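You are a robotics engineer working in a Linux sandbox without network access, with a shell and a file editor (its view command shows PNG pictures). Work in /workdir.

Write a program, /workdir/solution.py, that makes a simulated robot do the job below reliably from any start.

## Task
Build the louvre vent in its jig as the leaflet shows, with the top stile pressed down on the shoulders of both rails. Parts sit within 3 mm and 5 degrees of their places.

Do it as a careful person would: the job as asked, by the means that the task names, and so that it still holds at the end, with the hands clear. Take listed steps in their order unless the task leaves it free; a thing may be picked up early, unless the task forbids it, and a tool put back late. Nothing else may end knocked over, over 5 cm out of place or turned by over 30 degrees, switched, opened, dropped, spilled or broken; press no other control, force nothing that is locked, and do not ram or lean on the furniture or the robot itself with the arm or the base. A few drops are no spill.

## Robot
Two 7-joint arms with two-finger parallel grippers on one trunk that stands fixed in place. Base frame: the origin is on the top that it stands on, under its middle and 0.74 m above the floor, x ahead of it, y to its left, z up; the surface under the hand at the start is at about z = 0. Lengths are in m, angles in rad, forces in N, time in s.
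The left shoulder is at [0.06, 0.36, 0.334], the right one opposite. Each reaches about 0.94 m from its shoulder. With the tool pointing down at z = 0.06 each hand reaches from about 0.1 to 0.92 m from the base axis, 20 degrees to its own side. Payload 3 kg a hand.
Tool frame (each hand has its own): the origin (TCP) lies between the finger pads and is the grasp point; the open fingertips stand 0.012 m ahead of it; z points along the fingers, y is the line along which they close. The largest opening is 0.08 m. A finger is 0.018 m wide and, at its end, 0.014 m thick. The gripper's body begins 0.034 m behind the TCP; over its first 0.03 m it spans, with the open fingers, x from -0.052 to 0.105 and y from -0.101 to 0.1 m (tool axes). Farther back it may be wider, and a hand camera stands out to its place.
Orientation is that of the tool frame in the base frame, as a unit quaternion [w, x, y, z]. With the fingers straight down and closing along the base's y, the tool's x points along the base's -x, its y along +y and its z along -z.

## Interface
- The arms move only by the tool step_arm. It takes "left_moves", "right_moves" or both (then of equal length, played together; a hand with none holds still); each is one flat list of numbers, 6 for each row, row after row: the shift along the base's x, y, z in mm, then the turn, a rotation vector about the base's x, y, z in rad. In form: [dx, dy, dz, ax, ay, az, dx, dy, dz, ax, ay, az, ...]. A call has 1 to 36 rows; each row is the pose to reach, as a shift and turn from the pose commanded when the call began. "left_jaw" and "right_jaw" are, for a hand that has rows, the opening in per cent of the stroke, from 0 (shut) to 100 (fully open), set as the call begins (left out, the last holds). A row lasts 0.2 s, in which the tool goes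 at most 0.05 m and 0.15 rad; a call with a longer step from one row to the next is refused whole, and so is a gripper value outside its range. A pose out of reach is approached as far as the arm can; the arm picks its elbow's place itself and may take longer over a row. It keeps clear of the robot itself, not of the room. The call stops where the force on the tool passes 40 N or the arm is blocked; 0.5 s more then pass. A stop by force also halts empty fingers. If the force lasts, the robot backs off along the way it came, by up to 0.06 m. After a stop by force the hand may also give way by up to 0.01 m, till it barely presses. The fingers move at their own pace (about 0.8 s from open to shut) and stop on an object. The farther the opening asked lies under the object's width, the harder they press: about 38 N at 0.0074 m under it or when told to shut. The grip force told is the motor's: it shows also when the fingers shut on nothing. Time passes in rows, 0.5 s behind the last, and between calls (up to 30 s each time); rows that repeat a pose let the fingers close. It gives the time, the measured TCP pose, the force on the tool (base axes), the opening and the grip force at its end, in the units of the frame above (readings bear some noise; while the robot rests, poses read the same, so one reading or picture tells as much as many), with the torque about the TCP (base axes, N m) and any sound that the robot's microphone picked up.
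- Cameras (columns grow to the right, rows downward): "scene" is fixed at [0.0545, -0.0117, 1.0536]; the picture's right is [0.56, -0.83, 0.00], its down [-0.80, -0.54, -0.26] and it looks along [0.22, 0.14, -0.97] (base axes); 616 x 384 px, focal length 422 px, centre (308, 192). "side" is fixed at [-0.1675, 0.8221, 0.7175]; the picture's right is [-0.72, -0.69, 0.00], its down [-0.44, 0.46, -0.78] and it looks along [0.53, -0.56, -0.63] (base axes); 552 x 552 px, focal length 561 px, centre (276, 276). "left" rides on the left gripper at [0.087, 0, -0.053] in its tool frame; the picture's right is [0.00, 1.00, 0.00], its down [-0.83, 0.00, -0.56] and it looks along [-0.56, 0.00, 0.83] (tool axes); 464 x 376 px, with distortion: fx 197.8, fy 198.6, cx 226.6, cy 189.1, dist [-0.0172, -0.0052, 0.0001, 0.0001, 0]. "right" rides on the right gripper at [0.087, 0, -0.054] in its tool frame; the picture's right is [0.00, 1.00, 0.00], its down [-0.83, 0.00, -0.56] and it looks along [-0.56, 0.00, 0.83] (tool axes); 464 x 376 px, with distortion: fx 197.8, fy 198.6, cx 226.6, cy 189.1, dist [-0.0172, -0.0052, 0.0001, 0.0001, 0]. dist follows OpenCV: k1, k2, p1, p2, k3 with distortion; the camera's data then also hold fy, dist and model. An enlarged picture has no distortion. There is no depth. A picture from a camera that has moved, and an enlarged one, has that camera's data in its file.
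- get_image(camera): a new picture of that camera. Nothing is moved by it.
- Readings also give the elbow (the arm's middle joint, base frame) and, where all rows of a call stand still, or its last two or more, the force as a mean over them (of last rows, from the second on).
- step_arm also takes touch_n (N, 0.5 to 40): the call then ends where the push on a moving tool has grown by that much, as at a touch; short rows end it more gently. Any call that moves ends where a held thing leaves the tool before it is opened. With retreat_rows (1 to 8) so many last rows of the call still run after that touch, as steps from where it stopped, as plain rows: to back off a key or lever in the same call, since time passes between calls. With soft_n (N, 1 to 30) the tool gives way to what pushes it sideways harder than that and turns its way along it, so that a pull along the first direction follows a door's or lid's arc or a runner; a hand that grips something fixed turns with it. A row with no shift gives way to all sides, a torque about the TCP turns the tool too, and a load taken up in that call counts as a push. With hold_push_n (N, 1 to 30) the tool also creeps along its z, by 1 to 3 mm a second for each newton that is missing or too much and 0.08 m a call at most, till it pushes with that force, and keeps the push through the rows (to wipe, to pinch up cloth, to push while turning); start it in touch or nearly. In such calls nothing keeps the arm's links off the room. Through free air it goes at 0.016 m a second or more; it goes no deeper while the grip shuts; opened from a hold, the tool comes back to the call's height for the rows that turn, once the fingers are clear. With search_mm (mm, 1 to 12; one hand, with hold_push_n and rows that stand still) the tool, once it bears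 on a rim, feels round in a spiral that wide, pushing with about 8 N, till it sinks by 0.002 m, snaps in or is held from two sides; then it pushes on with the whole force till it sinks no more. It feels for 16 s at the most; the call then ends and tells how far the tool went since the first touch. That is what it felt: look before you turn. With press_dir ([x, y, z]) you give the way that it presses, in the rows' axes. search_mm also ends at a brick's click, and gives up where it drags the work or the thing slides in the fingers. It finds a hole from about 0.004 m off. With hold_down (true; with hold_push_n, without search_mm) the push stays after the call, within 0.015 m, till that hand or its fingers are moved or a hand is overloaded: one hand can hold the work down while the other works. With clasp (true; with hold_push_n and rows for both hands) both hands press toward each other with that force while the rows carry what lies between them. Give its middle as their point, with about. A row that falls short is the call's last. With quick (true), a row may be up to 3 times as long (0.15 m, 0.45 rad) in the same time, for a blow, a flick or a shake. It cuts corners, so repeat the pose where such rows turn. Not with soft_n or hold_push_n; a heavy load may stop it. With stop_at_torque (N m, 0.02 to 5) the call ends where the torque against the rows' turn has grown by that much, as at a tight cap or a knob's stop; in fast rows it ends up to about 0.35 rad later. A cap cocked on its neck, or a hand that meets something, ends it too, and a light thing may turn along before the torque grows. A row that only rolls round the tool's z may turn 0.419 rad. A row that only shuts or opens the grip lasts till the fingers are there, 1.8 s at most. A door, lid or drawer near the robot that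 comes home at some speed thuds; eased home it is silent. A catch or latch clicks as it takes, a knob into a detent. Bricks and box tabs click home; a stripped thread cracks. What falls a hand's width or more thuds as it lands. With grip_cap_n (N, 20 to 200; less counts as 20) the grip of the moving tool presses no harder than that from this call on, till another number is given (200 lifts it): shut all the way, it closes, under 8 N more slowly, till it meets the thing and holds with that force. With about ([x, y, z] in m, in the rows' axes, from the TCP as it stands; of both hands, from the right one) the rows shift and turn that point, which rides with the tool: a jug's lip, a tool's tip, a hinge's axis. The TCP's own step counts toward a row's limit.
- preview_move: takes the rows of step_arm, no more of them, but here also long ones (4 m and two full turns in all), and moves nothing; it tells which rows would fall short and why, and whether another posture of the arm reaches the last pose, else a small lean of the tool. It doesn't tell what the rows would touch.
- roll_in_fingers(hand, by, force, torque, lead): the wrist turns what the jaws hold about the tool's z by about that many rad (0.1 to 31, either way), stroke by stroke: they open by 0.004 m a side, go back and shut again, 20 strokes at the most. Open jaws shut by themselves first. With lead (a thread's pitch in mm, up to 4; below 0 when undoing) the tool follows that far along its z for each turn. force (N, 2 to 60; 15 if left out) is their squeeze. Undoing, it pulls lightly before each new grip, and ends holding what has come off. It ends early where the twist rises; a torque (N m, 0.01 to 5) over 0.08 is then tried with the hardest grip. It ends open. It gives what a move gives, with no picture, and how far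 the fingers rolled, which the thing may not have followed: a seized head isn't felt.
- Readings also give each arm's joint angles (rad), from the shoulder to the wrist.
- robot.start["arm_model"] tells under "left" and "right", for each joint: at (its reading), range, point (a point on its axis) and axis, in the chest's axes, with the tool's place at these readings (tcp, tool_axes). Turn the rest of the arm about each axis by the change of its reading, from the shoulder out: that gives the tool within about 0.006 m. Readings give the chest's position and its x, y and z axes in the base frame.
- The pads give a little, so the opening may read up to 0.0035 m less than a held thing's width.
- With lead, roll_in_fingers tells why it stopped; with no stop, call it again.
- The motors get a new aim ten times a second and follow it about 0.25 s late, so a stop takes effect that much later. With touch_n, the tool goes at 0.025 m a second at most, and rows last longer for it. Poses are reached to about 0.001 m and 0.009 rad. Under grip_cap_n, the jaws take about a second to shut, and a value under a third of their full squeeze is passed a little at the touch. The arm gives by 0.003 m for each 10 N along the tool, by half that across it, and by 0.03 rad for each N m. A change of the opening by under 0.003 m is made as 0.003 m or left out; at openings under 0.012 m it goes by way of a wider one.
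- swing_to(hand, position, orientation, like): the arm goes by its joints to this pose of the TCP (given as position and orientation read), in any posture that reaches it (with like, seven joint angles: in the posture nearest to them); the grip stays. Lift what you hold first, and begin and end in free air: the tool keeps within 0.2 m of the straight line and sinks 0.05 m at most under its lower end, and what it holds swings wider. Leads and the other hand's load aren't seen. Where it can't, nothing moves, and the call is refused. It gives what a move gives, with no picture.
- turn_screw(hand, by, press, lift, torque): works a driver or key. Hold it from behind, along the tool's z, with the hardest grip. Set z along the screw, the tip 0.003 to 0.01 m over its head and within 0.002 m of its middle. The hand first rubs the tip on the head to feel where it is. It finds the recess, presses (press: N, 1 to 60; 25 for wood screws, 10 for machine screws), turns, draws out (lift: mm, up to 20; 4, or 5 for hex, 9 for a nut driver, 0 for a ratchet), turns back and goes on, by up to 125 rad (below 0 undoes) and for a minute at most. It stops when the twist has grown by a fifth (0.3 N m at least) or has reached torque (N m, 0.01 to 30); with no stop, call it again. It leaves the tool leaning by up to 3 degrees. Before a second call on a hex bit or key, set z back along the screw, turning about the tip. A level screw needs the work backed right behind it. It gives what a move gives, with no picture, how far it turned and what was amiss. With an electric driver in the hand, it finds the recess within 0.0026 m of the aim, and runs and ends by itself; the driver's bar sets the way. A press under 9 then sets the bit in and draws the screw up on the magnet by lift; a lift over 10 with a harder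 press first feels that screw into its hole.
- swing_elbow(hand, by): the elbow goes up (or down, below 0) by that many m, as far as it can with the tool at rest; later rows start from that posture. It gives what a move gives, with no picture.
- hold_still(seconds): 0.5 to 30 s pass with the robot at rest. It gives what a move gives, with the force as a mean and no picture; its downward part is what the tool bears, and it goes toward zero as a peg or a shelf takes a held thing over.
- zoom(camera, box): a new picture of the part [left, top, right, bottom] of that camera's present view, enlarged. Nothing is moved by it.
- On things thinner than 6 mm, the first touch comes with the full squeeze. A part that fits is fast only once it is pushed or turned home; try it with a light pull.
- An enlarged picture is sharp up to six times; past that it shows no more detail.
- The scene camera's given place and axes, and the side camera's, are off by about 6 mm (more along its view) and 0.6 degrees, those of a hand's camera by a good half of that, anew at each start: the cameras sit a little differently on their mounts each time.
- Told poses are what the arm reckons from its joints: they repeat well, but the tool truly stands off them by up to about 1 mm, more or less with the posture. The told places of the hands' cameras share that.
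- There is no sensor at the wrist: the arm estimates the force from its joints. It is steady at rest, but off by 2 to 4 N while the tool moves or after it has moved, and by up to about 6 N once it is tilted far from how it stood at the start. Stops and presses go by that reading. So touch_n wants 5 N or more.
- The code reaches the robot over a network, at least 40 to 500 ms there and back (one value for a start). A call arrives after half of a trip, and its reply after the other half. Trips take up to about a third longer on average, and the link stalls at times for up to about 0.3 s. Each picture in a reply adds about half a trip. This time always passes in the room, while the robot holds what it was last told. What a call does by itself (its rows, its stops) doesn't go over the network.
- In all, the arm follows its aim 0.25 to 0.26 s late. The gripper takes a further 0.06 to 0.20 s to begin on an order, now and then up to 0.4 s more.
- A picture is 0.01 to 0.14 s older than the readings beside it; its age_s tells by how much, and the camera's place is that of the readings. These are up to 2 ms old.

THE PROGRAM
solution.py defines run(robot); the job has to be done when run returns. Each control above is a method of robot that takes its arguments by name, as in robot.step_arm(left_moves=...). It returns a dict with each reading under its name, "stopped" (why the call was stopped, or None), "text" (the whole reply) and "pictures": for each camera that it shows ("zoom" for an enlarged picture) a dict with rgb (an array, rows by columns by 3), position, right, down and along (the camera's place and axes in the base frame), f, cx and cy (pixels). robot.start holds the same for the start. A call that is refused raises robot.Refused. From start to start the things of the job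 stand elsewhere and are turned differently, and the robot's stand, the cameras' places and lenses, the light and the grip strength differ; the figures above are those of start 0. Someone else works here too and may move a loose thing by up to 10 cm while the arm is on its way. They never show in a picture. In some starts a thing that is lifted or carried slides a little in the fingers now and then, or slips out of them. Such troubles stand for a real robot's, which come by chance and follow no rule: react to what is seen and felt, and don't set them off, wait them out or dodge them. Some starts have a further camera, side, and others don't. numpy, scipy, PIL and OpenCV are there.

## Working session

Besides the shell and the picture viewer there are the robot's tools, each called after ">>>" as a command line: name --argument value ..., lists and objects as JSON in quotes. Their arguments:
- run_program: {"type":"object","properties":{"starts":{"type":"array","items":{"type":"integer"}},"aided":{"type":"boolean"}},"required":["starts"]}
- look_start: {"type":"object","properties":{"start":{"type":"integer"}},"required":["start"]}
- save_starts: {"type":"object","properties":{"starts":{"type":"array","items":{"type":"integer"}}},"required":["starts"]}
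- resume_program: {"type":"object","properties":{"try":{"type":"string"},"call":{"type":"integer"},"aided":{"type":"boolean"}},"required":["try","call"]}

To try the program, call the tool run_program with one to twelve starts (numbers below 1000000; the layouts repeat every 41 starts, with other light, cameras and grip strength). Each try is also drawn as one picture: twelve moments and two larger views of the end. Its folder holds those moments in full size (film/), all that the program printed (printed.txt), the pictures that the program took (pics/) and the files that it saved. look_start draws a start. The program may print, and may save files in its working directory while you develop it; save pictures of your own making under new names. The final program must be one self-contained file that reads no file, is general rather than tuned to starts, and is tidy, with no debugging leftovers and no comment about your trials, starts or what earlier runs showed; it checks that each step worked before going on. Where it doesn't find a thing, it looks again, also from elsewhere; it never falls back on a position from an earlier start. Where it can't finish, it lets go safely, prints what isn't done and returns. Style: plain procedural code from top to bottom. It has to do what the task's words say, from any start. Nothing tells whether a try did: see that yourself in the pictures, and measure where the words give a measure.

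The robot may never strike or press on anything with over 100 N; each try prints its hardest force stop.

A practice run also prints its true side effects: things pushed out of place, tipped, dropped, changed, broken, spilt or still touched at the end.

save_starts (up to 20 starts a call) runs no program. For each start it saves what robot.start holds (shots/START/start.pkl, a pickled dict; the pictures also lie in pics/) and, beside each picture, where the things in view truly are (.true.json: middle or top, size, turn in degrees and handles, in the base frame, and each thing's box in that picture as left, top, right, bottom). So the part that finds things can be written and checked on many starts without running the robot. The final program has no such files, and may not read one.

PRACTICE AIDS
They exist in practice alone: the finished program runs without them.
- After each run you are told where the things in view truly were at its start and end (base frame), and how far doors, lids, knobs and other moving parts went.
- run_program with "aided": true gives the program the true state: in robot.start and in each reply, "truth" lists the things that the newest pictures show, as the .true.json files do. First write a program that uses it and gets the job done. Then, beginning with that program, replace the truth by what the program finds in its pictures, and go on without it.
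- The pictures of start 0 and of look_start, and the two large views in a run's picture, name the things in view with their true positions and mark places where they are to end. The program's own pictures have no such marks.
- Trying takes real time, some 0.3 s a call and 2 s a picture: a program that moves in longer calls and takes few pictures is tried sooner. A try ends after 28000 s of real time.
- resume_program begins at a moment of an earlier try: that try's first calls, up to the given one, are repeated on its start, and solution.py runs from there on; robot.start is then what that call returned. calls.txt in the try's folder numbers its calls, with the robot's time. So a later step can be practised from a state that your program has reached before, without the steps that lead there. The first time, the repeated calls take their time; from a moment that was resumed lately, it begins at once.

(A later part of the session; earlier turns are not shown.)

>>> run_program --starts '[59,88]'

```text
start 59: the program ran to its end; ended at 858 s after 381 calls; force stops 0; side effects: none; picture: runs/041_start59/film.png
truly, at the start (base frame, m): slotted stile middle [0.374, -0.036, 0.012], turned -98.0 degrees; slotted stile middle [0.495, -0.015, 0.012], turned -86.0 degrees; vent rail middle [0.489, 0.273, 0.017], turned -174.0 degrees; vent rail middle [0.208, 0.233, 0.017], turned 9.0 degrees; louvre slat middle [0.318, -0.246, 0.085], turned 0.0 degrees; louvre slat middle [0.318, -0.298, 0.085], turned 0.0 degrees; louvre slat middle [0.318, -0.354, 0.085], turned 0.0 degrees; louvre slat middle [0.402, -0.25, 0.085], turned 0.0 degrees; louvre slat middle [0.402, -0.298, 0.085], turned 0.0 degrees; louvre slat middle [0.402, -0.35,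 0.085], turned 0.0 degrees; leaflet middle [0.634, 0.0, 0.133], turned -90.0 degrees
truly, at the end (base frame, m): slotted stile middle [0.285, -0.001, 0.024], turned -90.0 degrees; slotted stile middle [0.285, -0.001, 0.158], turned -90.0 degrees; vent rail middle [0.285, 0.111, 0.091], turned -90.0 degrees; vent rail middle [0.285, -0.113, 0.091], turned -90.0 degrees; louvre slat middle [0.285, 0.075, 0.091], turned -45.0 degrees; louvre slat middle [0.285, 0.015, 0.091], turned -45.0 degrees; louvre slat middle [0.285, -0.045, 0.091], turned -45.0 degrees; louvre slat middle [0.285, 0.045, 0.091], turned -45.0 degrees; louvre slat middle [0.285, -0.015, 0.091], turned -45.0 degrees; louvre slat middle [0.285, -0.075, 0.091], turned -45.0 degrees
858 The vent is built.
858 cpu 199 s real 1298 s calls 381

start 88: the program ran to its end; ended at 824 s after 392 calls; force stops 0; side effects: none; picture: runs/041_start88/film.png
truly, at the start (base frame, m): slotted stile middle [0.422, 0.153, 0.012], turned -95.0 degrees; slotted stile middle [0.502, 0.122, 0.012], turned -94.0 degrees; vent rail middle [0.284, 0.374, 0.017], turned -101.0 degrees; vent rail middle [0.438, 0.595, 0.017], turned -87.0 degrees; louvre slat middle [0.368, -0.096, 0.085], turned 0.0 degrees; louvre slat middle [0.368, -0.148, 0.085], turned 0.0 degrees; louvre slat middle [0.368, -0.204, 0.085], turned 0.0 degrees; louvre slat middle [0.452, -0.1, 0.085], turned 0.0 degrees; louvre slat middle [0.452, -0.148, 0.085], turned 0.0 degrees; louvre slat middle [0.452, -0.2, 0.085], turned 0.0 degrees; leaflet middle [0.655, 0.108, 0.133], turned -94.0 degrees
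truly, at the end (base frame, m): slotted stile middle [0.335, 0.151, 0.024], turned -90.0 degrees; slotted stile middle [0.336, 0.151, 0.158], turned 90.0 degrees; vent rail middle [0.336, 0.039, 0.091], turned -90.0 degrees; vent rail middle [0.336, 0.263, 0.091], turned -90.0 degrees; louvre slat middle [0.336, 0.225, 0.091], turned -45.0 degrees; louvre slat middle [0.336, 0.165, 0.091], turned -45.0 degrees; louvre slat middle [0.336, 0.105, 0.091], turned -45.0 degrees; louvre slat middle [0.336, 0.195, 0.091], turned -45.0 degrees; louvre slat middle [0.336, 0.135, 0.091], turned 135.0 degrees; louvre slat middle [0.336, 0.075, 0.091], turned -45.0 degrees
824 The vent is built.
824 cpu 209 s real 1240 s calls 392
```

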